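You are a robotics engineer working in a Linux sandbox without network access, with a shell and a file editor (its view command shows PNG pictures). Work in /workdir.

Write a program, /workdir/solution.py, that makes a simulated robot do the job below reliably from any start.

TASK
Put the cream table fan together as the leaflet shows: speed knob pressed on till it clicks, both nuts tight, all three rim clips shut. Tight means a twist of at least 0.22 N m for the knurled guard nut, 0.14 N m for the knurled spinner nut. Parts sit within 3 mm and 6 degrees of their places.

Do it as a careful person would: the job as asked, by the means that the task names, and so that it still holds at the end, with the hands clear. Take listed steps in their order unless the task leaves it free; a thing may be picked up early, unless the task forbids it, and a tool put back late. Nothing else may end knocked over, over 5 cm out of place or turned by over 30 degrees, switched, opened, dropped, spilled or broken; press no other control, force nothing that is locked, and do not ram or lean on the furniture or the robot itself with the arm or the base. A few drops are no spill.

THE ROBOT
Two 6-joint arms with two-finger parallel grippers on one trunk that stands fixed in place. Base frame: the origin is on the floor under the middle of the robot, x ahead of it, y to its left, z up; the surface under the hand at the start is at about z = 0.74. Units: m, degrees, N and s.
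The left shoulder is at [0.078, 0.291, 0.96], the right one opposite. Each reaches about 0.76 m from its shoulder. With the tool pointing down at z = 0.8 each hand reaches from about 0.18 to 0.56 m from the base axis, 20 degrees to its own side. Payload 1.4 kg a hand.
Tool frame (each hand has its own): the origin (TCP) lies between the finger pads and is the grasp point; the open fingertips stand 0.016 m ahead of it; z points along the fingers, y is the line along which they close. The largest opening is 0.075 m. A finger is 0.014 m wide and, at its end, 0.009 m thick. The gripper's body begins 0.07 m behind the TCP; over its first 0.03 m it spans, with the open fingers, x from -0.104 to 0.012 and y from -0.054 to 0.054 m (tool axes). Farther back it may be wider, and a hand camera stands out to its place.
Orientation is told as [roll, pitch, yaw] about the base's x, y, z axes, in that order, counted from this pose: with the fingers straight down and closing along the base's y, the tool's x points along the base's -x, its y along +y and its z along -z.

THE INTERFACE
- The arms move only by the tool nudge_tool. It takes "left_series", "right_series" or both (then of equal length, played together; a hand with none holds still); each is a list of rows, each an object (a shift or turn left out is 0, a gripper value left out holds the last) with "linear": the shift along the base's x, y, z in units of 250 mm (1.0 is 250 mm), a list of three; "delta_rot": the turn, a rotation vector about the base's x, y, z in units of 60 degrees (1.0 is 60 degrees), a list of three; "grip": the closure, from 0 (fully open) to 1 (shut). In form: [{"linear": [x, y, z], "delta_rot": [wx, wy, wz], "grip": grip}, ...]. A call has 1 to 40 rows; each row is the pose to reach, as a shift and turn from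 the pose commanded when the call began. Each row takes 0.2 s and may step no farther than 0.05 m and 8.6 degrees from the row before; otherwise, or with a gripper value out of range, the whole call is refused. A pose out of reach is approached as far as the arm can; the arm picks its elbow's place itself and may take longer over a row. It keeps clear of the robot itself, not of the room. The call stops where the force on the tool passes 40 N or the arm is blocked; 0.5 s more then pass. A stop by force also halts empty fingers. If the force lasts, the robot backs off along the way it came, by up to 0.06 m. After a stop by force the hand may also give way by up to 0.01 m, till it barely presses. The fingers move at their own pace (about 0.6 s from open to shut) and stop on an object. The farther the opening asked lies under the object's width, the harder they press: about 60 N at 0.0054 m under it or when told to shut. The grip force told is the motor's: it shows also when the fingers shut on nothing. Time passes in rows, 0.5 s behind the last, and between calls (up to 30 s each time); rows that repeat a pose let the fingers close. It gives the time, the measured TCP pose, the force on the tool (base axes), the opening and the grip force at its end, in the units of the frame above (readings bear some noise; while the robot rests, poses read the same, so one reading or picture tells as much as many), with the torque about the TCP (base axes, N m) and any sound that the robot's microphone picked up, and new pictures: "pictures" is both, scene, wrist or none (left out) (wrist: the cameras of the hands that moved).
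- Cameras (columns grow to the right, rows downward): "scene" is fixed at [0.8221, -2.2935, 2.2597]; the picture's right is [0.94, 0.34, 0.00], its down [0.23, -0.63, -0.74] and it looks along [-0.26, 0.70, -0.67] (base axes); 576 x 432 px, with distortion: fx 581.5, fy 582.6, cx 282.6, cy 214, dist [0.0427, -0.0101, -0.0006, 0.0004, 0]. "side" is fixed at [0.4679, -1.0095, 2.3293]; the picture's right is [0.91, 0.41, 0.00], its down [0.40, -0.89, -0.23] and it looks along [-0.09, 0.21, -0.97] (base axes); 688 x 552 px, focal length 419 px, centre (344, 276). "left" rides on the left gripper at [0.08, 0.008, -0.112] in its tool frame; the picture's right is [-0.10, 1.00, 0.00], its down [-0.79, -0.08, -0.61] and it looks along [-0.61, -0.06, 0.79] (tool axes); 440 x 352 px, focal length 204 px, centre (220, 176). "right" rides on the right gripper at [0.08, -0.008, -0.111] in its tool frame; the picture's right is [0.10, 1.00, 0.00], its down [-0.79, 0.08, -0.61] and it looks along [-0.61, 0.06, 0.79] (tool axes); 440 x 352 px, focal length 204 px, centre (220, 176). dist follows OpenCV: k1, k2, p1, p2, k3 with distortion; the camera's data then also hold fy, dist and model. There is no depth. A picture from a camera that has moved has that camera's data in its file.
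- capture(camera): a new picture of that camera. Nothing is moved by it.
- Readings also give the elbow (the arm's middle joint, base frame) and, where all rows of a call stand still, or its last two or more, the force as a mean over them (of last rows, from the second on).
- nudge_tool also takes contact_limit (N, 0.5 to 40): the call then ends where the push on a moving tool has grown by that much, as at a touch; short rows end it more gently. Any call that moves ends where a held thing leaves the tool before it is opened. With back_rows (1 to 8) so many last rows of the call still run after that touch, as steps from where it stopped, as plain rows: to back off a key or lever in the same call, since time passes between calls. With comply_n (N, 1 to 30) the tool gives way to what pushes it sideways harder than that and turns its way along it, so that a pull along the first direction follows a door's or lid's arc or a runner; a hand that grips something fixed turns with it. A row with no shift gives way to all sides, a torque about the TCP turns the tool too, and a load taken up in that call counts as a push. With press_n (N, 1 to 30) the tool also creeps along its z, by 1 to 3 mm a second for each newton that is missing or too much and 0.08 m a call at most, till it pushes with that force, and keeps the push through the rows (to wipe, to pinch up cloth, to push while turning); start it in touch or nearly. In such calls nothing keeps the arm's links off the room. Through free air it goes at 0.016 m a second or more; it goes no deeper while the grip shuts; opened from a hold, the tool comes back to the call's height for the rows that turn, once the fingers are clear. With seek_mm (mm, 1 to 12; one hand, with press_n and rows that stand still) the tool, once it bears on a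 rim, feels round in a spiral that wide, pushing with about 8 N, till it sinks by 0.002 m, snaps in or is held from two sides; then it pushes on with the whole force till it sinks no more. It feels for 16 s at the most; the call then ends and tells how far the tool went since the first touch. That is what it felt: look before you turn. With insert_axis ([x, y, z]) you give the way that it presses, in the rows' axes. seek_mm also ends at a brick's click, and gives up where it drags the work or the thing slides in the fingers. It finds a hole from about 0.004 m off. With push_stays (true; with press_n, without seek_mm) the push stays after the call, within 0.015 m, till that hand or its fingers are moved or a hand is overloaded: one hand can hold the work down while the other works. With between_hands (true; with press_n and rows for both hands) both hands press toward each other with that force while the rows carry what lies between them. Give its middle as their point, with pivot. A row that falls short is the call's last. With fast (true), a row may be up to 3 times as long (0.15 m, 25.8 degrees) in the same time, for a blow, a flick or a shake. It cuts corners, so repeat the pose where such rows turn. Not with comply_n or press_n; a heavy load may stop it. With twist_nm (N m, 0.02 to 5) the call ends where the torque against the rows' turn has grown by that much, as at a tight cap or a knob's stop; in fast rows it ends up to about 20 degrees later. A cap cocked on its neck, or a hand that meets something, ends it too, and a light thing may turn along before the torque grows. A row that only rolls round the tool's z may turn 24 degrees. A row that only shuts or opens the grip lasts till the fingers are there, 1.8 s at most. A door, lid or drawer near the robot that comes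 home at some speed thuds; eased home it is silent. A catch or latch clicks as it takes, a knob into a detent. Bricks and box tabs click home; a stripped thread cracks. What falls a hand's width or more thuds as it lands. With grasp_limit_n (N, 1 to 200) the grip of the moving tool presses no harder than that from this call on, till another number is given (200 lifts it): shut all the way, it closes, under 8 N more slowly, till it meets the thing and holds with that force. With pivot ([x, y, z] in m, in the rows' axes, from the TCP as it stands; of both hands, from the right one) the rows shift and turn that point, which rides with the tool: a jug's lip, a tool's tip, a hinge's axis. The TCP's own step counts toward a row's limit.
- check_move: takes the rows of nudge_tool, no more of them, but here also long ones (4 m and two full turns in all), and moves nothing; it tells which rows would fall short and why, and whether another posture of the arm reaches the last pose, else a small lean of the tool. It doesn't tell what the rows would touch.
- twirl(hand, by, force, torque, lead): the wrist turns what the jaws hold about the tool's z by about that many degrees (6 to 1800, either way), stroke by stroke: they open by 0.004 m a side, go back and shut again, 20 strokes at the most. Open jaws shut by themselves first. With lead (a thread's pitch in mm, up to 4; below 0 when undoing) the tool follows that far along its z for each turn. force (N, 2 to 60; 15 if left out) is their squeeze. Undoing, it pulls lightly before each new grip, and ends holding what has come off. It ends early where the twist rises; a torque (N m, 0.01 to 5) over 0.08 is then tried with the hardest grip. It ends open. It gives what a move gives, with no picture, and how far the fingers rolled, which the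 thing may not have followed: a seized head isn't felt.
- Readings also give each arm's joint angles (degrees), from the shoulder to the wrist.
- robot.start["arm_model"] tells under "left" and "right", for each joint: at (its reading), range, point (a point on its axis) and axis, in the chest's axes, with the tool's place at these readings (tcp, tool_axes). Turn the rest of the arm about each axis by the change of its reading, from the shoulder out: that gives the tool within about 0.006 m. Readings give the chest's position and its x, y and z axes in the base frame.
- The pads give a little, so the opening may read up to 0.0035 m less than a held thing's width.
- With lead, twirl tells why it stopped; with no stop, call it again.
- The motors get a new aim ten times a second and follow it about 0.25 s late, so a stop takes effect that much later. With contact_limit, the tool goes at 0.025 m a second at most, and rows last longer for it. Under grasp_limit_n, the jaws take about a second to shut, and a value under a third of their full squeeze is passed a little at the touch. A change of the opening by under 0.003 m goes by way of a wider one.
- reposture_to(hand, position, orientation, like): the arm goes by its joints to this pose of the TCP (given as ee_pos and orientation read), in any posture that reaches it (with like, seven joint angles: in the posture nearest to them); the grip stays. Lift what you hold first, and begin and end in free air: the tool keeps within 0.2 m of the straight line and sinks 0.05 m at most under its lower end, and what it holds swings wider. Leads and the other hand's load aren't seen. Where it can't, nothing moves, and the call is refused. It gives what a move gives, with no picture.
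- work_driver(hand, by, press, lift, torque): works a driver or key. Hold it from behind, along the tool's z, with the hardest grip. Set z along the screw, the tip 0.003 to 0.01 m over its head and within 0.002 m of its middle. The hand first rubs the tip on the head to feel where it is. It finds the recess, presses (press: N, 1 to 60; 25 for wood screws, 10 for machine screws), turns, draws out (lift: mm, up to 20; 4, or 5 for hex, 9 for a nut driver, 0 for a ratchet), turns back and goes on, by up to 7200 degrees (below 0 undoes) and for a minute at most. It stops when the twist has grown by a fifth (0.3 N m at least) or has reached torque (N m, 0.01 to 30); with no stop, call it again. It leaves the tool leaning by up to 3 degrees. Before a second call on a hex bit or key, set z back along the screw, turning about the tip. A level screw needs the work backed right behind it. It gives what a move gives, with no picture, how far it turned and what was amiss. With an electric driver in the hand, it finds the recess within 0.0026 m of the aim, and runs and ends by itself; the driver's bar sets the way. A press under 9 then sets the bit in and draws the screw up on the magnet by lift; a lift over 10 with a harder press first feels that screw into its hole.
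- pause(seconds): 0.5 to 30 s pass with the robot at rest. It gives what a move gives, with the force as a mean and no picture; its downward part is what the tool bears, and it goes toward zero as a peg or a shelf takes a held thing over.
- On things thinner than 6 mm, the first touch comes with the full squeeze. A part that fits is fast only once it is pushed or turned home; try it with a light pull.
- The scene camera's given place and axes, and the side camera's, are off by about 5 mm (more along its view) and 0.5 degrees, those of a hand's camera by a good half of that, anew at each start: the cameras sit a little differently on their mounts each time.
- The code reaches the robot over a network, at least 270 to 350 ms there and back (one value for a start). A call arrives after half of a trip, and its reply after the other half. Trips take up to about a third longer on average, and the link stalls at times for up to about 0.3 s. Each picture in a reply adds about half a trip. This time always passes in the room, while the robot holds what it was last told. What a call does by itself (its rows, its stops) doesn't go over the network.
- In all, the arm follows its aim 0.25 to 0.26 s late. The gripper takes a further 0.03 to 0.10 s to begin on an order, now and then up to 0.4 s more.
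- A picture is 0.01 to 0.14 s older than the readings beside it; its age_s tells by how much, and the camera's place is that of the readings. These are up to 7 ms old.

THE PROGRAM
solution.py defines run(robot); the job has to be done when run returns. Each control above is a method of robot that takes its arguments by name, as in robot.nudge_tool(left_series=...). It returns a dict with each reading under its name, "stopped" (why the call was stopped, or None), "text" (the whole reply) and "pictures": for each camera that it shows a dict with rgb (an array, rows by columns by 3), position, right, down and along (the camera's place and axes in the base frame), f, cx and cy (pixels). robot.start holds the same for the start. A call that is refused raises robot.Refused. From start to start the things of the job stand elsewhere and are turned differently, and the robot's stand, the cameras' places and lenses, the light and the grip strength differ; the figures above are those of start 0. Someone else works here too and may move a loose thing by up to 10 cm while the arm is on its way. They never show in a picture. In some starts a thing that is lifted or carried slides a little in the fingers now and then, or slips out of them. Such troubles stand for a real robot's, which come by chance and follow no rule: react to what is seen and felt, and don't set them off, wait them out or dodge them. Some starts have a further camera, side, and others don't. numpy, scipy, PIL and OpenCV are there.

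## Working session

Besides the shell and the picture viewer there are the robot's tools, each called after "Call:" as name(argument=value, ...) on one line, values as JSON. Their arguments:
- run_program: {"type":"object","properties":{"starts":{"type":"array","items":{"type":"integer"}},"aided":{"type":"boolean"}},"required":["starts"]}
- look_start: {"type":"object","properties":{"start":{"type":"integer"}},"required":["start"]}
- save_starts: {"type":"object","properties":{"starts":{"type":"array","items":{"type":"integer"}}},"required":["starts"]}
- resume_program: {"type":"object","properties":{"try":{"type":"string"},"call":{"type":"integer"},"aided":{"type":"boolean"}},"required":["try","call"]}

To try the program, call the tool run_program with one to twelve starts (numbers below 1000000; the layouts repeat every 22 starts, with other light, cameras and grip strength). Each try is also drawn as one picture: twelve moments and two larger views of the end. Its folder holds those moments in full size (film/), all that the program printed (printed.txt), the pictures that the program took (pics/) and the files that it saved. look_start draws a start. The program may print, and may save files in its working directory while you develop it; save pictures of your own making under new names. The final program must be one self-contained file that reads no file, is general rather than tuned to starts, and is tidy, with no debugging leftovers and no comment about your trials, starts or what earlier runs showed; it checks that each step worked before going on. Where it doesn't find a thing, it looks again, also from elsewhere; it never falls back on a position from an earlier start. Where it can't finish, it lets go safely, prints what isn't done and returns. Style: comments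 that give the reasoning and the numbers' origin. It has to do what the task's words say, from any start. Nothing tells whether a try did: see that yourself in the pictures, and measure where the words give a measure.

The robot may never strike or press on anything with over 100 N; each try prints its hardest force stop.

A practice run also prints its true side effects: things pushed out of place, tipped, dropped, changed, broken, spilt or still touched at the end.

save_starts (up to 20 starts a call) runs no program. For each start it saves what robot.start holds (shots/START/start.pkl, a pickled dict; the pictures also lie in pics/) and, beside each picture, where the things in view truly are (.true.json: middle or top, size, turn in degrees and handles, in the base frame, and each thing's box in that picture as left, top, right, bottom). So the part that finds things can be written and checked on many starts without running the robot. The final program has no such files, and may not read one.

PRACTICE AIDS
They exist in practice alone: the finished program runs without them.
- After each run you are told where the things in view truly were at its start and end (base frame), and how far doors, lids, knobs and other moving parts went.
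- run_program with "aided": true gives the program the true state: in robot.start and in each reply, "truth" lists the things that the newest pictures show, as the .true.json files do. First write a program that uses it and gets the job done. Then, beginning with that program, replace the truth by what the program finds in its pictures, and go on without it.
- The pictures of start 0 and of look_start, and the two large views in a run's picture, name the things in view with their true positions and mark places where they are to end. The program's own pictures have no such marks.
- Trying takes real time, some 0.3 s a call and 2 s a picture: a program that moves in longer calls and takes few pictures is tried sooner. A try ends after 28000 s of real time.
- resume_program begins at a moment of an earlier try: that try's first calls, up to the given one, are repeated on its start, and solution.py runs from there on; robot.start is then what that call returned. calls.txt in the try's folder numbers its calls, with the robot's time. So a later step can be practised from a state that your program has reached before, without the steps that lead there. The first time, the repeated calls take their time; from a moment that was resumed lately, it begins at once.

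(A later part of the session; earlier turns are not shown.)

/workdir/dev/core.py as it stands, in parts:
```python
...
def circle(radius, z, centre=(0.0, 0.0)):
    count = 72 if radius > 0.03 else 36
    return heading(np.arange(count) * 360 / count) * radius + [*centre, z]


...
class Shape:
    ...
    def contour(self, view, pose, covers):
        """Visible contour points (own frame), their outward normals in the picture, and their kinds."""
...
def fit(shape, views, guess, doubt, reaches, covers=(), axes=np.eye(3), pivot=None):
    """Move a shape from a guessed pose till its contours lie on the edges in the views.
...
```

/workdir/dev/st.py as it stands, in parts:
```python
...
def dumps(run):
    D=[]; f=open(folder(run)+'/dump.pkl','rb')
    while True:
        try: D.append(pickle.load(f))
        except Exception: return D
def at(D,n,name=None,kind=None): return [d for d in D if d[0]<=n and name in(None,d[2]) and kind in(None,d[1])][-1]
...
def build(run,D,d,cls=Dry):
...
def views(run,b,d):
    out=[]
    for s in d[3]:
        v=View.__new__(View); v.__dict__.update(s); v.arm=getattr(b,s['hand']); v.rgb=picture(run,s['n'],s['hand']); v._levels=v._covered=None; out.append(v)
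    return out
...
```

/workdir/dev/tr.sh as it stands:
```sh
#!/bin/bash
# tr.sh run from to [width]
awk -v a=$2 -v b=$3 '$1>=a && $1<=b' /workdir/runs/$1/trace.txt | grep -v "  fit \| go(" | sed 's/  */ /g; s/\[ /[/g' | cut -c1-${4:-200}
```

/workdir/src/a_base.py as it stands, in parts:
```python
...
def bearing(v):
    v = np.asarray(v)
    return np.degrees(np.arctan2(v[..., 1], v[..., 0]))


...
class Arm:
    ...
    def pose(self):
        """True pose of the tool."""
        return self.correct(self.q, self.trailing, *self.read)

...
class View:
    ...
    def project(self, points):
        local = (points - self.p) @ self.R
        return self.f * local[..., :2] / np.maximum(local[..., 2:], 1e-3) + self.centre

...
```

```bash
cd /workdir; sed -n 291,550p src/i_build.py; cat dev/trace.py
```

```text
        """Set the held nut on its thread and turn it till a light pull shows that the thread has taken it."""
        nut, entry = self.held(arm), top - seat[0][2]
        for _ in range(4):
            self.bring(arm, seat, clear, entry + 0.004)
            self.line(arm, *self.over(nut, seat, entry - 0.004), lead=self.pushing(1.0), step=0.002)
            self.park(self.other(arm))
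            self.swing(arm, stroke, lead=(-0.003 * UP, np.eye(3)), swing=5, twist_nm=0.1)
            if not self.lift_off(arm, seat[0], clear):
                return self.lean_on(arm)
        raise Trouble(f"the thread does not take the {nut.name}")

    def regrip(self, arm, nut, row, azimuth, force, lead):
        """Swing the open hand back round a nut on the fan, and grip it there.

        The joints' friction is the same at each stroke: returns the lead that will make up for it next time."""
        centre = np.r_[self.fan.p[:2], nut.p[2]], np.eye(3)
        now = bearing(arm.pose()[1][:, 1]) - 90
        p, R = compose(centre, pinch(np.linspace(azimuth - wrap(azimuth - now), azimuth, 30)[1:], LEANS[row], 0.0035))
        self.trace(arm, p, R, lead=lead)
        lead = self.lag(arm)
        if norm(arm.pose()[0] - p[-1]) > 0.0018:
            self.settle(arm, p[-1], R[-1], within=0.0015)
        self.grip(arm, 0, force, self.holds[nut].width)
        if not self.holds[nut].fills(arm.width):
            nut.strayed = True
            raise Trouble(f"the fingers did not get hold of the {nut.name}")
        return lead

    def measure_nut(self, arm, nut, place):
        """How high over its seat a nut is on its thread: as the hand's camera shows it, or else as reckoned."""
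        views = [self.look(arm)]
        self.track_fan(views)
        self.place(nut, (np.r_[self.fan.p[:2], nut.p[2]], np.eye(3)))
        self.refit(nut, views, [0.0005, 0.0005, 0.002, 1, 1, 0])
        return self.offset(nut, place)[1]

    def screw_on(self, nut, place, top, tight):
        """Run a nut down its thread in strokes, and tighten it to well over `tight` (N m)."""
        clear, opening = SHAFT_TOP - place[2] + 0.012, self.holds[nut].width + 0.012
        stroke, ends = self.stroke_ease(nut, place)
        if nut.on_fan:
            plan = best_of(self.pairing(arm, nut, ease, ease, 360) for arm, ease in ends.items())
            if not plan.mark:
                raise Trouble(f"no hand can turn the {nut.name}")
            arm, azimuth = plan.arm, self.fan.yaw + TURNS[plan.way]
            grasp = compose((np.r_[self.fan.p[:2], nut.p[2]], np.eye(3)), pinch(azimuth, LEANS[plan.row], 0.0035))
            self.send(arm, raised(grasp, clear - 0.01), opening)
            self.track_fan([self.look(arm)])
            self.line(arm, *grasp, step=0.01)
        else:
            plan = self.fetch(nut, ends, None)
            arm, azimuth = plan.arm, self.fan.yaw + TURNS[plan.way] + plan.turned
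            self.start_nut(arm, (place, spin(plan.turned)), top, stroke, clear)
            self.leave(arm, opening)
        # Both threads have a pitch of 1.25 mm, so 10 mm of them take 8 turns.
        snug, lead, above = 0, NO_LEAD, 0.0     # snug: how many strokes on end have stopped on their twist
        for count in range(int(11 * 360 / stroke)):
            if snug or count % 4 == 0:
                above = self.measure_nut(arm, nut, place)
            if snug and above < 0.0015 * snug:
                self.regrip(arm, nut, plan.row, azimuth, 50, lead)
                # Pushing down keeps the fan from turning along. Slow rows keep the stop from coming late.
                self.lean_on(arm, 4.0)
                reply = self.swing(arm, min(stroke, 50), push=4.0, swing=1.5, twist_nm=1.6 * tight)
                self.let_go(arm, opening)
                if "torque" in (reply["stopped"] or ""):
                    self.draw_back(arm)
                    if self.measure_nut(arm, nut, place) < 0.003:
                        return
                    raise Trouble(f"the {nut.name} has jammed above its seat")
                snug = min(snug, 1)
            else:
                lead = self.regrip(arm, nut, plan.row, azimuth, 20, lead)
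                reply = self.swing(arm, stroke, lead=(-0.0005 * UP, np.eye(3)), swing=7 if above > 0.003 else 5, twist_nm=0.075)
                snug = snug + 1 if "torque" in (reply["stopped"] or "") else 0
                self.grip(arm, opening)
                self.place(nut, raised(nut.pose, -0.00125 * stroke / 360 * (not snug)))
        raise Trouble(f"the {nut.name} does not get tight")

    # ------------------------------------------------------------ front guard and clips

    def fit_front_guard(self):
        self.put_on(self.front, FRONT_SEAT, 120, FRONT_CLEAR, 0.006)

    def clip_views(self):
        """Pictures of the clips, from above and as far as can be from outside: the cage then hides the least."""
        views = []
        for arm in self.arms:
            self.park(self.other(arm))
            for clip in CLIP_TURNS:
                outward = self.front.pose[1] @ heading(clip)
                if self.watch(arm, self.front.at(spin(clip) @ HINGE), lambda sight: -2 * np.abs(sight[:, 2] + 0.75) - sight @ outward,
                              through=[self.front, self.rear]):
                    views.append(self.look(arm))
        if not (views and self.refit(self.front, views, [0.003, 0.003, 0.001, 1, 1, 0], FAR[2:])):
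            raise Trouble("the front guard is not to be seen on the fan")
        self.track_clips(views, 66)
        # The guard sits on the rear one, so the fan is wherever the guard is; its base tells how it is turned.
        seen = self.front.pose
        guess = seen[0] - FRONT_SEAT, self.fan.pose[1]
        found = fit(self.fan.shape, views, guess, [0.001, 0.001, 0.001, 0, 0, 3], FAR[2:], self.covers(self.fan))
        self.place(self.fan, found.pose if found.support > THERE else guess)
        self.place(self.front, seen)
        return views

    def is_shut(self, clip, views):
        """Whether the views would show a clip's tab if it were open, and do not."""
        marks, pixels = (table[0] for table in tab_marks(views, self.front.pose, [clip], CLIP_ANGLES, self.blue_covers()))
        return pixels[-1] > 40 and marks[1:].max() < max(marks[0], TAB_SEEN)

    def turn_front(self, degrees):
        """Turn the front guard on the rim, by its cap."""
        guard, hold = self.front, self.holds[self.front]
        ends = self.seat_ease(guard, FRONT_SEAT, 0.025)
        plan = best_of(self.pairing(arm, guard, np.roll(ease, 1, 1), np.minimum(ease, np.roll(ease, 2, 1)), 360) for arm, ease in ends.items())
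        if not plan.mark:
            raise Trouble("no hand can turn the front guard")
        arm = plan.arm
        grasp = lambda height: raised(compose((guard.p, self.fan.pose[1]), hold.pose(plan.row, plan.way - 1)), height)
        self.send(arm, grasp(0.025), hold.opening)
        self.line(arm, *grasp(0.005), step=0.01)
        self.settle(arm, *grasp(0), within=0.001)
        self.grip(arm, 0, 20, hold.width)
        self.swing(arm, -degrees, lead=self.lag(arm), swing=2)
        self.let_go(arm, hold.opening)
        self.place(guard, (guard.p, guard.pose[1] @ spin(degrees)))
        self.draw_back(arm)

    def square_front(self):
        """See that the front guard has a clip at the fan's back, as in the leaflet; returns the last pictures."""
        for _ in range(4):
            views = self.clip_views()
            askew = wrap(self.front.yaw - self.fan.yaw, 120)
            if abs(askew) < 2.5:
                return views
            self.turn_front(-askew)
        raise Trouble("the front guard stays turned off its place")

    def on_arc(self, clip, R, angle, radius=ARC):
        """Where the TCP is when the fingertips stand at an angle from straight below a clip's hinge."""
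        local = HINGE + radius * about([0, -1, 0], np.asarray(angle, float)) @ -UP
        return self.front.at(local @ spin(clip).T) - apply(R, KNUCKLE)

    def pusher(self, arm, clip):
        """The tool axes with which a hand best pushes a clip shut, and a mark for them."""
        azimuth, lean, roll = grid(self.facing(arm, self.front.p) + np.arange(-120, 121, 10.0), np.arange(0, 91, 10.0), np.arange(-90, 91, 45.0))
        R = tool(azimuth, lean, roll)
        dome = self.front.bodies[:-len(CLIP_TURNS)]
        obstacles = self.known_obstacles(arm, [self.front]) + [self.clutter, lambda points: self.front.distance(points, dome)]
        margin, room = np.full(len(R), 99.0), np.full(len(R), 1.0)
        for angle, radius in ((150, 0.045), (150, ARC), (90, ARC), (30, ARC), (60, 0.04)):
            q = arm.solve(self.on_arc(clip, R, angle, radius), R)
            margin = np.minimum(margin, arm.margin(q))
            good = (margin > 5) & (room > 0.001)
            centres, radii = arm_balls(arm, q[good], 0)
            behind = np.r_[np.tile(FINGER_POINTS[:, 2], 2) < 0.004, np.ones(len(radii) - FINGER_COUNT, bool)]
            room[good] = np.minimum(room[good], clearance(obstacles, centres[:, behind], radii[behind]))
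        inward = unit(-self.front.pose[1] @ heading(clip) - UP)
        marks = 2 + R[:, :, 2] @ inward + 60 * np.minimum(room, 0.012) + np.minimum(margin, 20) / 40 - 0.001 * np.abs(roll)
        marks *= (margin > 5) & (room > 0.001)
        return marks.max(), arm, R[marks.argmax()]

    def push_clip(self, clip, last):
        """Swing a clip down with the shut fingertips, to the angle `last`. It takes 1 to 2 N."""
        mark, arm, R = max((self.pusher(arm, clip) for arm in self.arms), key=lambda way: way[0])
        if not mark:
            raise Trouble("no hand reaches one of the clips")
        self.send(arm, (self.on_arc(clip, R, 150, 0.045), R), 0.0)
        views = [self.look(arm)]    # the last push may have turned the guard
        if self.refit(self.front, views, [0.0015, 0.0015, 0.0007, 0, 0, 0]):
            self.track_clips(views, 12)
        self.line(arm, self.on_arc(clip, R, 150, 0.025), R, step=0.01)
        self.settle(arm, self.on_arc(clip, R, 150), R, within=0.001)
        lead = self.lag(arm)
        for angles in np.array_split(np.linspace(150, last, 25)[1:], 4):
            self.trace(arm, self.on_arc(clip, R, angles), np.array([R] * len(angles)), lead=lead, step=0.003)
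        self.line(arm, self.on_arc(clip, R, 60, 0.04), R, step=0.01)

    def shut_clips(self):
        self.square_front()
        open_clips = CLIP_TURNS
        for last in (25, 20, 15, 15):
            for clip in open_clips:
                self.push_clip(clip, last)
            views = self.square_front()
            open_clips = [clip for clip in CLIP_TURNS if not self.is_shut(clip, views)]
            if not open_clips:
                return
        raise Trouble("a clip stays open")

    # ------------------------------------------------------------ failures

    def clear_hands(self):
        """Put back what a hand still holds, or leave it on the fan if it is fast there, and park both."""
        for arm in self.arms:
            part = self.held(arm)
            if part:
                self.park(self.other(arm))
            if part and norm((part.p - self.fan.at(STEM if part is self.knob else UP))[:2]) < 0.01:
                place = relative(self.fan.pose, part.pose)[0]
                if not self.lift_off(arm, place, (STEM_TOP + 0.01 if part is self.knob else 0.225) - place[2]):
                    self.leave(arm)
                    self.draw_back(arm)
        for arm in sorted(self.arms, key=lambda arm: self.held(arm) is not None):
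            if self.held(arm):
                self.set_down(arm, self.taken_from)
            elif 0.002 < arm.width and arm.gripping:
                self.let_go(arm, min(OPEN, arm.width + 0.02))
                self.draw_back(arm)
            self.park(arm)
            # After a stop at speed the robot's aim is not where the hand was read. At rest here it is, to 3 mm.
            if norm(arm.aim[0] - arm.read[0]) > 0.006:
                arm.aim = arm.read

    def persist(self, step, tries=7):
        """Do a step; after a failure clear the hands, find what has strayed, and do it again."""
        for attempt in range(tries):
            try:
                if attempt:
                    self.clear_hands()
                for thing in self.things:
                    if thing.strayed:
                        self.find_again(thing)
                return step()
            except Trouble as why:
                print(f"{step.__name__}: {why}")
                trouble = why
                if self.last_pick:
                    self.last_pick[0].shun(self.last_pick[1])
                for arm in self.arms:       # better a shaky reach than none
                    arm.reserve *= 0.5 if attempt > 2 else 1
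        raise trouble


def run(robot):
    fitter = Fitter(robot)
    steps = [("the speed knob", fitter.fit_knob), ("the rear guard", fitter.fit_rear_guard),
             ("the guard nut", fitter.fit_guard_nut), ("the propeller", fitter.fit_propeller),
             ("the spinner nut", fitter.fit_spinner), ("the front guard", fitter.fit_front_guard),
             ("the rim clips", fitter.shut_clips)]
    try:
        fitter.take_stock()
        while steps:
            fitter.persist(steps[0][1])
            steps.pop(0)
        print("The fan is put together.")
    except Trouble as why:
        print(f"Giving up: {why}. Not done: {', '.join(name for name, _ in steps)}.")
    for _ in range(3):
        try:
            return fitter.clear_hands()
        except Trouble as why:
            print(f"Clearing the hands: {why}")


# ======== development tracing (not part of the final program)
import pickle as _pickle, time as _time, traceback as _tb
NAMES={'fan':'cream table fan','speed knob':'speed knob','rear guard':'rear guard','guard nut':'knurled guard nut','propeller':'blue propeller','spinner nut':'knurled spinner nut','front guard':'front guard'}
np.set_printoptions(linewidth=220,suppress=True,precision=3)
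def mm(v): return (np.asarray(v,float)*1000).round(1)
class T:
    out=None; depth=0; n=0; clock=0; truth={}; fresh=set(); frame=None; b=None; hook=None
def say(*a):
    print('%4d %5.0f '%(T.n,T.clock)+'  '*T.depth+' '.join(str(x) for x in a),file=T.out,flush=True)
def extra(r):
    return ' | '.join(l for l in r['text'].split('\n') if l.strip() and not l.startswith(('left_','right_','chest','clock','left joints','right joints','truth')))[:300]
class Rec:
    def __init__(s,robot,file):
        s.r=robot; s.Refused=robot.Refused; s.start=robot.start; s.f=file; T.n=-1; s.keep('start',{},s.start)
    def keep(s,name,kw,r):
        T.n+=1; T.clock=r.get('clock',T.clock)
        if s.f:
            d=dict(r); d['pictures']={c:{k:v for k,v in p.items() if k!='rgb'} for c,p in (r.get('pictures') or {}).items()}
            _pickle.dump((name,kw,d),s.f); s.f.flush()
        t=r.get('truth') or []
        if isinstance(t,dict): t=t.get('things',[])
        T.fresh=(T.fresh if name=='capture' else set())|({x['name'] for x in t} if r.get('pictures') else set())
        for x in t: T.truth[x['name']]=x
        if name=='nudge_tool':
            e=extra(r); h='left' if 'left_series' in kw else 'right'
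            if e or r['stopped']: say('!!',h,r['stopped'],'|',e,'F',r[h+'_wrist_force'],'T',r[h+'_torque'])
        if T.hook: T.hook()
    def __getattr__(s,name):
        def f(**kw):
            r=getattr(s.r,name)(**kw); s.keep(name,kw,r); return r
        return f
def raw_truth(t):
    x=T.truth.get(NAMES[t.name])
    if not x: return None
    c=np.array(x['centre'])
    if t.name=='fan': c=c+0.03*heading(x['yaw']+90)
    return np.r_[c[:2],x['foot_top_z'][0]],x['yaw']+(6 if t.name=='propeller' else 0),x['tilt']
def true_of(t):
    r=raw_truth(t)
    if r is None or T.frame is None: return None
    a,s=T.frame; return spin(a)@r[0]+s,r[1]+a,r[2]
def vs(t):
    if t.pose is None: return 'None'
    s='%s y%.1f t%.1f'%(mm(t.p),t.yaw,t.tilt); r=true_of(t)
    if r and NAMES[t.name] in T.fresh:
        s+=' err%s'%mm(t.p-r[0])+(' y%.1f'%wrap(t.yaw-r[1],t.period) if t.period else '')+' tt%s'%r[2]
        f=T.b.fan
        if t is not f and NAMES['fan'] in T.truth and norm((t.p-f.p)[:2])<0.12 and (t.holder or t.on_fan):
            a,c=raw_truth(t),raw_truth(f); s+=' | on fan %s true %s y%.0f'%(mm(relative(f.pose,t.pose)[0]),mm(spin(-c[1])@(a[0]-c[0])),a[1]-c[1])
    return s
def brief(x):
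    if isinstance(x,(Thing,Arm)): return x.name
    if isinstance(x,Plan): return 'Plan(%.2f %s row%d way%d turn%d)'%(x.mark,x.arm and x.arm.name,x.row,x.way,x.turned)
    if isinstance(x,Drag): return 'Drag(%.2f %s %s %s)'%(x.mark,x.arm.name,mm(x.spot[:2]),mm(x.hubs[-1]-x.hubs[0]))
    if isinstance(x,(float,np.floating)): return '%.4g'%x
    if isinstance(x,np.ndarray): return str(x) if x.size<4 else '.'
    if isinstance(x,View): return 'v'
    if isinstance(x,dict): return 'stopped' if x.get('stopped') else '{}'
    if isinstance(x,(tuple,list)): return '('+','.join(map(brief,x[:7]))+')'
    if callable(x): return 'f'
    return str(x)
def traced(name,enter=False,more=None):
    if not hasattr(Fitter,name): return
    f=getattr(Fitter,name)
    def g(s,*a,**k):
        head=name+'('+','.join(map(brief,a))+')'; t0=_time.process_time()
        if enter: say(head); T.depth+=1
        try: r=f(s,*a,**k)
        except Trouble as e:
            T.depth-=enter; say('XX',name,e); raise
        T.depth-=enter; dt=_time.process_time()-t0
        if not enter or r is not None or more: say('=' if enter else head,'->',brief(r),more(s,r,*a) if more else '','cpu%.0f'%dt if dt>3 else '')
        return r
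    g.__name__=name; setattr(Fitter,name,g)
for n in 'fit_knob fit_rear_guard fit_guard_nut fit_propeller fit_spinner fit_front_guard shut_clips clear_hands look_ahead fetch pick relay set_down drag find_again bring align lower feel_in lift_off put_on start_nut clip_views turn_front push_clip rescue touch shift make_room'.split(): traced(n,True)
for n in 'plan_drag watch settle seated is_shut measure_nut stroke_ease pusher'.split(): traced(n)
for n in 'confirm locate'.split(): traced(n,more=lambda s,r,t,*a:vs(t))
traced('refit',more=lambda s,r,t,*a:vs(t))
traced('track_fan',more=lambda s,r,*a:vs(s.fan))
traced('track_load',more=lambda s,r,arm,*a:vs(s.held(arm)))
traced('grip',more=lambda s,r,arm,*a:'w%s F%s'%(mm(arm.width),r[arm.name+'_grasp_force']))
traced('swing',more=lambda s,r,arm,*a:'T%s az%.0f'%(r[arm.name+'_torque'],bearing(arm.pose()[1][:,1])-90))
traced('track_clips',more=lambda s,r,*a:vs(s.front))
traced('lean_on',more=lambda s,r,arm,*a:'p%s F%s'%(mm(arm.pose()[0]),r[arm.name+'_wrist_force']))
traced('go',more=lambda s,r,arm,pose:'off%s lag%s'%(mm(arm.pose()[0]-pose[0]),mm(arm.aim[0]-arm.read[0])))
def _stock(s,r):
    if T.truth:
        ts=[t for t in s.things if raw_truth(t)]; A=np.array([raw_truth(t)[0] for t in ts]); B=np.array([t.p for t in ts]); a,b=A-A.mean(0),B-B.mean(0)
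        ang=np.degrees(np.arctan2(np.cross(a,b)[:,2].sum(),(a*b)[:,:2].sum())); T.frame=ang,B.mean(0)-spin(ang)@A.mean(0); T.fresh=set(NAMES.values())
        say('frame',ang.round(2),mm(T.frame[1]))
    for t in s.things: say(t.name,vs(t))
    return ''
traced('take_stock',True,_stock)
_fit=fit
_rd=relief_distance
def relief_distance(top):
    np.save('clutter.npy',top.astype('u1')); return _rd(top)
def dump(*x):
    if T.dump: _pickle.dump((T.n,)+x,T.dump); T.dump.flush()
def _state():
    b=T.b; ch=lambda c:(c.home,c.limits,c.points,c.axes,c.tcp,c.frame)
    return dict(things={t.name:(t.pose,t.holder and t.holder.name,t.in_hand,t.on_fan,t.strayed) for t in b.things},arms=[(ch(a.levelled),a.errors,a.q,a.trailing,a.read,a.width) for a in b.arms],
                truth=dict(T.truth),fresh=set(T.fresh),frame=T.frame,area=b.area)
def _views(views): return [{**{k:x for k,x in v.__dict__.items() if k in('q','trailing','width','read_tool','f','centre','read','p','R','n')},'hand':v.arm.name,'others':[o.astype('f4') for o in v.others]} for v in views]
_look=Fitter.look
def _l(s,arm):
    v=_look(s,arm); v.n=T.n; return v
Fitter.look=_l
_locate=Fitter.locate
def _lo(s,thing,views,*a,**k):
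    dump('locate',thing.name,_views(views),a,k,_state(),None); T.quiet=True
    try: return _locate(s,thing,views,*a,**k)
    finally: T.quiet=False
Fitter.locate=_lo
T.dump=None; T.quiet=False
def fit(shape,views,guess,doubt,reaches,covers=(),axes=np.eye(3),pivot=None):
    r=_fit(shape,views,guess,doubt,reaches,covers,axes,pivot); name=next((t.name for t in T.b.things if t.shape is shape),'head')
    if not T.quiet: dump('fit',name,_views(views),(guess,doubt,reaches,[c.astype('f4') for c in covers],axes),(r.pose,r.support),_state())
    say('  fit',name,len(views),'s%.2f'%r.support,mm(r.pose[0]-guess[0]),np.degrees(rotvec(r.pose[1]@guess[1].T)).round(1))
    return r
def tell_truth(s,things):
    if not T.truth: return
    s.robot.capture(camera='scene')
    for t in things:
        x=T.truth.get(NAMES[t.name]); f=raw_truth(s.fan)
        if x: say('TRUTH',t.name,'fresh' if x['name'] in T.fresh else 'old',x['centre'],'z',x['foot_top_z'],'yaw',x['yaw'],'tilt',x['tilt'],'from fan',mm(spin(-f[1])@(np.array(x['centre'])-f[0])))
_clear=Fitter.clear_hands
def _cl(s):
    tell_truth(s,[t for t in s.things if t.strayed or t.holder]); return _clear(s)
_cl.__name__='clear_hands'; Fitter.clear_hands=_cl
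class Enough(BaseException): pass
_again=Fitter.find_again
def _ag(s,thing):
    try: return _again(s,thing)
    except Trouble:
        T.lost+=1
        if T.truth and T.lost>=LOST:
            tell_truth(s,[thing]); raise Enough
        raise
T.lost=0; LOST=2
Fitter.find_again=_ag
_init=Fitter.__init__
def _i(s,robot): T.b=s; _init(s,robot)
Fitter.__init__=_i
def stop_after(name):
    f=getattr(Fitter,name)
    def g(s,*a):
        try: f(s,*a)
        finally: raise Enough
    g.__name__=name; setattr(Fitter,name,g)
_run=run
def run(robot):
    T.out=open('trace.txt','w'); T.dump=open('dump.pkl','wb'); t0=_time.time()
    try: _run(Rec(robot,open('log.pkl','wb')))
    except Enough: print('ended early: lost')
    finally: print('calls',T.n,'clock',T.clock,'real %.0f cpu %.0f'%(_time.time()-t0,_time.process_time()))
```

```bash
cd /workdir; cat dev/st.py; cat dev/dry2.py; cat dev/dry.py | head -80; cat dev/mk.py; ls runs | tr '\n' ' '; df -h . | tail -1
```

```text
"states from dump.pkl: D=dumps(run); b=build(run,entry,cls); views(run,b,entry)"
import sys,pickle,glob,os; sys.path.insert(0,'/workdir/dev')
from dry import *
from again import log,folder,tile,numbers,show
def dumps(run):
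    D=[]; f=open(folder(run)+'/dump.pkl','rb')
    while True:
        try: D.append(pickle.load(f))
        except Exception: return D
def at(D,n,name=None,kind=None): return [d for d in D if d[0]<=n and name in(None,d[2]) and kind in(None,d[1])][-1]
_L={}
def LOG(run):
    if run not in _L: _L[run]=log(run)
    return _L[run]
class Start:
    Refused=ZeroDivisionError
    def __init__(s,run):
        s.start=dict(LOG(run)[0][2]); s.start['pictures']={c:dict(p,rgb=np.zeros((352,440,3),np.uint8)) for c,p in s.start['pictures'].items()}
def build(run,D,d,cls=Dry):
    b=cls(Start(run)); s=d[6]
    for a,(ch,err,q,tr,read,w) in zip(b.arms,s['arms']):
        a.levelled=Chain(*ch); a.set_errors(err); a.q,a.trailing,a.read,a.width=q,tr,read,w; a.aim=read
    for t in b.things:
        t.pose,h,t.in_hand,t.on_fan,t.strayed=s['things'][t.name][:5]; t.holder=h and getattr(b,h); t.as_gripped=t.in_hand
    b.area=s['area']; f=folder(run)+'/clutter.npy'
    if os.path.exists(f): b.clutter=relief_distance(np.load(f).astype('f4'))
    b.truth,b.frame=s['truth'],s['frame']
    return b
def picture(run,n,hand):
    L=LOG(run); k=numbers(run)[sum(bool(x[2]['pictures']) for x in L[:n])]
    return cv2.imread(folder(run)+f'/pics/{k}_{hand}.png')[...,::-1].copy()
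def views(run,b,d):
    out=[]
    for s in d[3]:
        v=View.__new__(View); v.__dict__.update(s); v.arm=getattr(b,s['hand']); v.rgb=picture(run,s['n'],s['hand']); v._levels=v._covered=None; out.append(v)
    return out
import core; core.fit=fit
"dry2.py RUN[:seed] ...: kinematic dry run from a run's real stock; a seed moves one part by up to 10 cm"
import sys; sys.path.insert(0,'/workdir/dev')
from st import *
def stock(run):
    D=dumps(run); n=next(int(l.split()[0]) for l in open(folder(run)+'/trace.txt') if 'fit_knob()' in l)
    b=build(run,D,next(d for d in D if d[0]>n))
    for a in b.arms: put(a,(np.array([0.28,0.38*a.side,1.04]),tool(15*a.side,22))); a.width=OPEN
    return b
def move(b,seed,t=None):
    r=np.random.default_rng(seed); t=t or b.things[1+r.integers(6)]
    for _ in range(200):
        p=t.p+r.uniform(0.04,0.1)*heading(r.uniform(0,360))
        if b.space(t,p[None])[0]>0.0: break
    else: return
    b.out+=' [%s %s]'%(t.name,((p-t.p)*1000).round()[:2]); t.pose=(p,t.pose[1]); b.add_to_area([circle(0.012,0,p[:2])])
if __name__=="__main__":
  core.fit=lambda *a,**k:Fit(None,0)
  for a in sys.argv[1:]:
    b=stock(a.split(':')[0]); t0=time.time()
    if ':' in a: move(b,int(a.split(':')[1]))
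    try:
        for step in (b.fit_knob,b.fit_rear_guard,b.fit_guard_nut,b.fit_propeller,b.fit_spinner,b.fit_front_guard,b.shut_clips,b.clear_hands): step()
    except Trouble as e: b.out+=' !!! '+str(e)
    print(a,b.out,'| %d calls %d pics %ds'%(b.calls,b.pics,time.time()-t0),flush=True)
"the whole job without physics or pictures: tests the planning on the true layouts"
import os,sys,json,glob,pickle,time; sys.path.insert(0,'/workdir/dev')
from core import *
import core
np.set_printoptions(linewidth=200,suppress=True,precision=3)
NAMES={'fan':'cream table fan','speed knob':'speed knob','rear guard':'rear guard','guard nut':'knurled guard nut','propeller':'blue propeller','spinner nut':'knurled spinner nut','front guard':'front guard'}
def true_pose(T,t):
    x=T[NAMES[t.name]]; c=np.array(x['centre'])
    if t.name=='fan': c=c+0.03*heading(x['yaw']+90)
    return np.r_[c[:2],x['foot_top_z'][0]],spin(x['yaw']+(6 if t.name=='propeller' else 0))
def put(a,pose):
    q=a.solve(*pose); a.q=q-a.bias(q,0); a.aim=a.read=a.told.forward(a.q)[:2]
class Fake:
    Refused=ZeroDivisionError
    def __init__(s,k): s.start=pickle.load(open(f'/workdir/shots/{k}/start.pkl','rb'))
class Dry(Fitter):
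    out=''; rows=0; calls=0; pics=0; near=None; turned=0; shut=()
    def play(s,arm,p,R,width=None,**o):
        s.rows+=len(p); s.calls+=1; stop=None
        P=np.r_[[arm.aim[0]],p]; Q=np.r_[[arm.aim[1]],R]
        assert norm(np.diff(P,axis=0)).max()<0.05 and np.degrees(norm(rotvec(Q[1:]@inverse(Q[:-1])))).max()<8.6
        arm.aim=arm.read=(p[-1],R[-1]); arm.q=arm.told.solve(*arm.read)
        if width is not None:
            arm.width=width
            if width==0 and o['grasp_limit_n']!=30:
                t=min(s.things[1:],key=lambda t:t.distance(arm.pose()[0][None])[0]); arm.width=s.holds[t].width
        if 'twist_nm' in o:
            s.turned+=1
            if s.turned%4==0 or o['twist_nm']>0.2: stop='torque'
        for t in s.things:
            if t.holder: t.pose=compose(t.holder.pose(),t.in_hand)
        return {'stopped':stop,'heard':'snap','text':''}
    def look(s,arm): s.pics+=1; return None
    def confirm(s,*a): pass
    def track_fan(s,*a): pass
    def track_load(s,*a): pass
    def refit(s,t,*a):
        t.strayed=False; return True
    def locate(s,t,*a,**k): t.strayed=False; t.pose=(t.p,spin(t.yaw+s.random.uniform(-10,10))); return True
    def lift_off(s,*a): return False
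    def measure_nut(s,arm,nut,place): s.place(nut,(s.fan.at(place),np.eye(3))); return 0
    def seated(s,part,seat,views,proud=0): s.place(part,(s.fan.at(seat),spin(part.yaw))); return True
    def is_shut(s,c,v): return c in s.shut
    def push_clip(s,c,l):
        m,arm,R=max((s.pusher(a,c) for a in s.arms),key=lambda w:w[0]); s.out+=' c%s%.1f'%(arm.name[0],m); super().push_clip(c,l); s.shut=(*s.shut,c)
    def pick(s,part,plan):
        s.out+=' %s:%s%.1f/%d'%(part.name[:3],plan.arm.name[0],plan.mark,s.holds[part].cost[plan.row,0]/.003+.5); super().pick(part,plan)
    def drag(s,d):
        v=d.hubs[-1]-d.hubs[0]; a=np.radians(bearing(v)-s.propeller.yaw-bearing(d.spot))
        s.out+=' DRAG:%s%s%d@%d,dn%d,m%.1f'%(d.arm.name[0],'o'*int(norm(d.spot)>.06),norm(v)*1000,bearing(v),11*np.cos(a)-15*np.sin(a),d.mark); super().drag(d)
    def follow(s,*a,push=0,**k): return super().follow(*a,**k)
    def lean_on(s,arm,push=0):
        if push>9: s.sounds+='snap'; s.out+=' press:%s%d'%(arm.name[0],np.degrees(np.arccos(-arm.pose()[1][2,2])))
        return super().lean_on(arm,push)
    def track_clips(s,*a): pass
    def set_down(s,*a): s.out+='>'; super().set_down(*a)
    def stroke_ease(s,*a):
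        r=super().stroke_ease(*a); s.out+=' s%d'%r[0]; return r
    def watch(s,*a,**k):
        r=super().watch(*a,**k); s.out+='' if r else '-w'; return r
core.fit=lambda *a,**k:Fit(None,0)
def layout(k,shift=(-0.008,0,0)):
    T={}
    for f in glob.glob(f'/workdir/shots/{k}/pics/*.true.json')+glob.glob(f'/workdir/shots/{k+22}/pics/*.true.json'):
        for x in json.load(open(f))['things']: T.setdefault(x['name'],x)
    b=Dry(Fake(k))
    for t in b.things: p,R=true_pose(T,t); t.pose=(p+shift,R)
    for a in b.arms: put(a,(np.array([0.26,0.38*a.side,1.03]),tool(15*a.side,8)))
    f=f'/workdir/dev/state/cl_{k%22}.pkl'
    if os.path.exists(f):
        P,(corner,field,voxel)=pickle.load(open(f,'rb'))
        for t in b.things: t.pose=(np.r_[P[t.name][0][:2],TABLE],P[t.name][1])
        b.clutter=lambda points: ndimage.map_coordinates(field, np.moveaxis((points - corner) / voxel, -1, 0), order=1, mode="nearest")
    else:
        x=T['leaflet']; u,v=np.meshgrid(np.linspace(-.2,.2,30),np.linspace(-.18,.18,30)); y=x['yaw']
        tree=cKDTree(np.array(x['centre'])+shift+u.reshape(-1,1)*heading(y)+v.reshape(-1,1)*(heading(y+90)+UP)*0.707)
        b.clutter=lambda p:np.minimum(tree.query(p,distance_upper_bound=0.1)[0],0.1)-0.012
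    b.add_to_area([circle(t.radius,0,t.p[:2]) for t in b.things]+[b.fan.at(circle(0.03,0,STEM[:2]))])
    return b
if __name__=='__main__':
"python3 dev/mk.py [dev|final]: builds dev/core.py, and solution.py with or without tracing"
import glob,sys
def source(): return ''.join(open(f).read() for f in sorted(glob.glob('/workdir/src/*.py')))
if __name__=='__main__':
    open('/workdir/dev/core.py','w').write(source())
    if sys.argv[1:]: open('/workdir/solution.py','w').write(source()+(open('/workdir/dev/trace.py').read() if sys.argv[1]=='dev' else ''))
003_start0 004_start0 005_start1 005_start2 006_start1 007_start1 008_start1 009_start1 010_start1 011_start1 012_start1 013_start1 014_start1 015_start1 016_start1 017_start1 018_start1 019_start1 020_start1 021_start1 022_start1 023_start1 024_start1 025_start1 026_start44 026_start45 026_start46 026_start47 026_start48 026_start49 026_start50 026_start51 026_start52 026_start53 026_start54 027_start0 027_start1 028_start22 028_start24 028_start25 028_start31 029_start2 030_start66 030_start69 030_start70 030_start71 030_start73 030_start75 030_start76 030_start77 030_start79 030_start84 030_start86 030_start87 031_start101 031_start102 031_start103 031_start104 031_start105 031_start106 031_start107 031_start108 031_start109 031_start86 031_start87 031_start98 032_start114 032_start120 032_start121 032_start123 032_start124 032_start125 032_start126 032_start127 032_start128 032_start129 032_start130 032_start131 033_start131 034_start1 034_start128 034_start131 034_start134 034_start135 034_start137 034_start138 034_start139 034_start140 034_start144 034_start22 034_start31 035_start128 035_start131 036_start131 037_start128 037_start131 037_start31 /dev/vda        252G  5.0G   77G   7% /
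```

```bash
cd /workdir; export OMP_NUM_THREADS=1 OPENBLAS_NUM_THREADS=1; python3 dev/mk.py; (python3 dev/dry2.py 034_start128 034_start131 034_start134 034_start135 034_start137 034_start138 034_start139 034_start140 034_start144 034_start22 034_start31 034_start1 > /tmp/dry_a.txt 2>&1 &) ; cat > /tmp/f1.py <<'E'
import sys; sys.path.insert(0,'/workdir/dev')
from st import *
run='034_start1'; D=dumps(run); d=at(D,322,'propeller','fit'); b=build(run,D,d,Fitter); V=views(run,b,d)
guess,doubt,reaches,covers,axes=d[4]; print(d[0],doubt,reaches,d[5][1])
for sh in [(0,0),(1,0),(-1,0),(0,1),(0,-1)]:
    f=fit(b.propeller.shape,V,(guess[0]+1.5*doubt[0]*np.r_[sh,0],guess[1]),doubt,reaches,covers); print(sh,round(f.support,2),(f.pose[0]-guess[0])*1000,bearing(f.pose[1][:,0])-bearing(guess[1][:,0]))
E
python3 /tmp/f1.py; dev/tr.sh 034_start1 316 340 200; dev/tr.sh 034_start131 175 200 200;  dev/tr.sh 032_start114 322 335 200
```

```text
322 [0.004 0.004 0.001 0.    0.    3.   ] (8, 6, 4, 3, 2, 1.5) 0.136986301369863
(0, 0) 0.14 [1.48  1.71  0.902] -2.2028498114278534
(1, 0) 0.12 [9.084 2.543 1.36 ] -4.295705142054906
(-1, 0) 0.13 [-2.129  1.557  0.805] -4.974286100507463
(0, 1) 0.15 [7.347 9.139 1.12 ] 3.36814992744106
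(0, -1) 0.1 [ 0.85  -6.526  0.465] -6.347607360592264
 316 814 refit(propeller,(v),(0.006,0.006,0.001,0,0,4),(10,8,6,4,3,2,1.5)) -> True [632.6 -56.1 740.4] y45.6 t0.0 err[-4.4 -0.8 0.4] y0.0 tt0 
 316 814 put_on(propeller,[0. 0. 0.169],None,0.0495,0.0335)
 316 814 fetch(propeller,{},None)
 316 814 pick(propeller,Plan(2.06 right row8 way1 turn10))
 319 823 grip(right,0.0636,30) -> {} w63.7 F0.1 
 322 830 refit(propeller,(v),(0.004,0.004,0.001,0,0,3),(8,6,4,3,2,1.5)) -> False [632.6 -56.1 740.4] y45.6 t0.0 err[-4.4 -0.8 0.4] y0.0 tt0 
 322 830 XX confirm the propeller is not where it was
 322 830 XX pick the propeller is not where it was
 322 830 XX fetch the propeller is not where it was
 322 830 XX put_on the propeller is not where it was
 322 830 XX fit_propeller the propeller is not where it was
 323 830 TRUTH propeller fresh [0.643, -0.045, 0.753] z [0.74, 0.766] yaw 41.0 tilt 0 from fan [140.9 134.2 13. ]
 323 830 clear_hands()
 325 837 find_again(propeller)
 326 842 watch(left,[0.633 -0.056 0.74 ],f,(0.25,0.31),(propeller)) -> True 
 328 844 watch(left,[0.633 -0.056 0.74 ],f,(0.25,0.31),(propeller)) -> True 
 332 855 watch(right,[0.633 -0.056 0.74 ],f,(0.25,0.31),(propeller)) -> True 
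 336 861 watch(right,[0.633 -0.056 0.74 ],f,(0.25,0.31),(propeller)) -> True 
 339 867 locate(propeller,(v,v,v,v)) -> True [632.2 -54.7 740.3] y46.4 t0.0 
 339 867 fit_propeller()
 339 867 put_on(propeller,[0. 0. 0.169],None,0.0495,0.0335)
 339 867 fetch(propeller,{},None)
 339 867 pick(propeller,Plan(1.72 right row8 way1 turn10))
 175 390 !! left None | stops so far: 2, the hardest at 40 N F [0.5, 0.9, 0.2] T [-0.01, 0.04, 0.0]
 176 396 !! right None | stops so far: 2, the hardest at 40 N F [1.0, 2.6, 1.4] T [-0.02, 0.02, -0.02]
 177 397 !! right None | stops so far: 2, the hardest at 40 N F [-3.4, -3.8, -1.7] T [0.0, -0.04, -0.02]
 177 397 watch(right,[0.501 0.159 0.742],f,(0.25,0.31),(guard nut)) -> True 
 179 400 !! right None | stops so far: 2, the hardest at 40 N F [0.9, 0.3, -1.2] T [0.0, 0.0, -0.01]
 180 403 !! right None | stops so far: 2, the hardest at 40 N F [0.4, 0.0, 0.5] T [-0.01, 0.0, 0.0]
 180 403 watch(right,[0.501 0.159 0.742],f,(0.25,0.31),(guard nut)) -> True 
 182 410 !! right None | stops so far: 2, the hardest at 40 N F [0.7, 0.8, 0.6] T [0.03, -0.01, 0.0]
 182 410 locate(guard nut,(v,v,v,v)) -> False [501.4 158.5 742.4] y0.0 t0.0 
 183 414 !! left None | stops so far: 2, the hardest at 40 N F [-0.9, 0.2, -0.8] T [-0.02, 0.01, 0.03]
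 185 417 !! left None | stops so far: 2, the hardest at 40 N F [1.0, 0.0, 0.5] T [0.03, 0.03, -0.01]
 187 422 !! left None | stops so far: 2, the hardest at 40 N F [-0.1, -0.1, 0.1] T [-0.03, -0.03, 0.01]
 189 426 !! left None | stops so far: 2, the hardest at 40 N F [-4.1, 0.4, -1.8] T [-0.02, -0.02, -0.02]
 191 429 !! left None | stops so far: 2, the hardest at 40 N F [0.0, -2.0, 0.3] T [-0.01, 0.01, 0.01]
 193 434 !! left None | stops so far: 2, the hardest at 40 N F [1.8, -1.9, 0.3] T [0.0, 0.06, 0.01]
 195 437 !! left None | stops so far: 2, the hardest at 40 N F [4.0, -2.3, 1.3] T [0.02, -0.04, -0.02]
 197 440 !! left None | stops so far: 2, the hardest at 40 N F [0.9, 0.1, 0.9] T [0.0, 0.03, -0.01]
 199 444 !! left None | stops so far: 2, the hardest at 40 N F [-0.3, -0.2, -0.7] T [-0.03, -0.03, 0.01]
 323 878 watch(right,[0.666 -0.113 0.739],f,(0.25,0.31),(propeller)) -> True 
 327 885 watch(right,[0.666 -0.113 0.739],f,(0.25,0.31),(propeller)) -> True 
 329 890 locate(propeller,(v,v,v,v)) -> False [666.1 -112.9 738.7] y12.9 t0.0 
```

```bash
cd /workdir; export OMP_NUM_THREADS=1 OPENBLAS_NUM_THREADS=1; grep -n "def show" -A22 dev/again.py; grep -n "def tile" -A10 dev/again.py; cat >> /tmp/f1.py <<'E'
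import cv2
v=V[0]; im=cv2.resize(v.rgb[...,::-1],None,fx=2.5,fy=2.5,interpolation=cv2.INTER_CUBIC)
loc,n,k=b.propeller.shape.contour(v,guess,list(covers)+v.others)
for p in v.project(guess[0]+loc@guess[1].T): cv2.circle(im,tuple(((p+.5)*2.5).astype(int)),1,(0,0,255),-1)
cv2.imwrite('/workdir/pics/a.png',im)
E
python3 /tmp/f1.py >/dev/null
```

```text
40:def show(M,v,items,r=40,sc=5,covers=(),centre=None,dots=True):
41-    c=v.project(items[0][1][0] if centre is None else centre).round().astype(int); x0,y0=c-r
42-    im=cv2.warpAffine(np.ascontiguousarray(v.rgb[...,::-1]),np.array([[sc,0,-x0*sc],[0,sc,-y0*sc]],float),(2*r*sc,2*r*sc),flags=cv2.INTER_CUBIC)
43-    for (shape,pose),col in zip(items if dots else [],[(0,0,255),(0,255,0),(255,0,255),(0,255,255)]):
44-        loc,n,k=shape.contour(v,pose,list(covers)+v.others)
45-        for u in v.project(pose[0]+loc@pose[1].T): cv2.circle(im,tuple(((u-[x0,y0])*sc).round().astype(int)),1 if sc>3 else 0,col,-1)
46-    return np.ascontiguousarray(im[::-1,::-1])
47-def tile(ims,nc,out='/workdir/pics/a.png'):
48-    h=max(i.shape[0] for i in ims); w=max(i.shape[1] for i in ims)
49-    ims=[cv2.copyMakeBorder(i,0,h-i.shape[0],0,w-i.shape[1],0) for i in ims]
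50-    while len(ims)%nc: ims.append(np.zeros_like(ims[0]))
51-    cv2.imwrite(out,np.vstack([np.hstack(ims[i:i+nc]) for i in range(0,len(ims),nc)]))
52-def snaps(run,upto,thing,**k):
53-    "replay, keeping for each refit of a thing the views, the guess and the result"
54-    S=[]
55-    def patch(M):
56-        f=M.fit
57-        def g(shape,views,guess,doubt,reaches,covers=(),axes=np.eye(3)):
58-            r=f(shape,views,guess,doubt,reaches,covers,axes)
59-            t=next((t for t in M.T.b.things if t.shape is shape),M.T.b.fan)
60-            S.append(dict(n=M.T.n,name=t.name,shape=shape,views=views,guess=guess,doubt=doubt,reaches=reaches,covers=covers,axes=axes,fit=r,true=M.true_of(t),held=t.holder,on_fan=t.on_fan,fan=M.T.b.fan.pose,truth=dict(M.T.truth)))
61-            return r
62-        M.fit=g
47:def tile(ims,nc,out='/workdir/pics/a.png'):
48-    h=max(i.shape[0] for i in ims); w=max(i.shape[1] for i in ims)
49-    ims=[cv2.copyMakeBorder(i,0,h-i.shape[0],0,w-i.shape[1],0) for i in ims]
50-    while len(ims)%nc: ims.append(np.zeros_like(ims[0]))
51-    cv2.imwrite(out,np.vstack([np.hstack(ims[i:i+nc]) for i in range(0,len(ims),nc)]))
52-def snaps(run,upto,thing,**k):
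53-    "replay, keeping for each refit of a thing the views, the guess and the result"
54-    S=[]
55-    def patch(M):
56-        f=M.fit
57-        def g(shape,views,guess,doubt,reaches,covers=(),axes=np.eye(3)):
```

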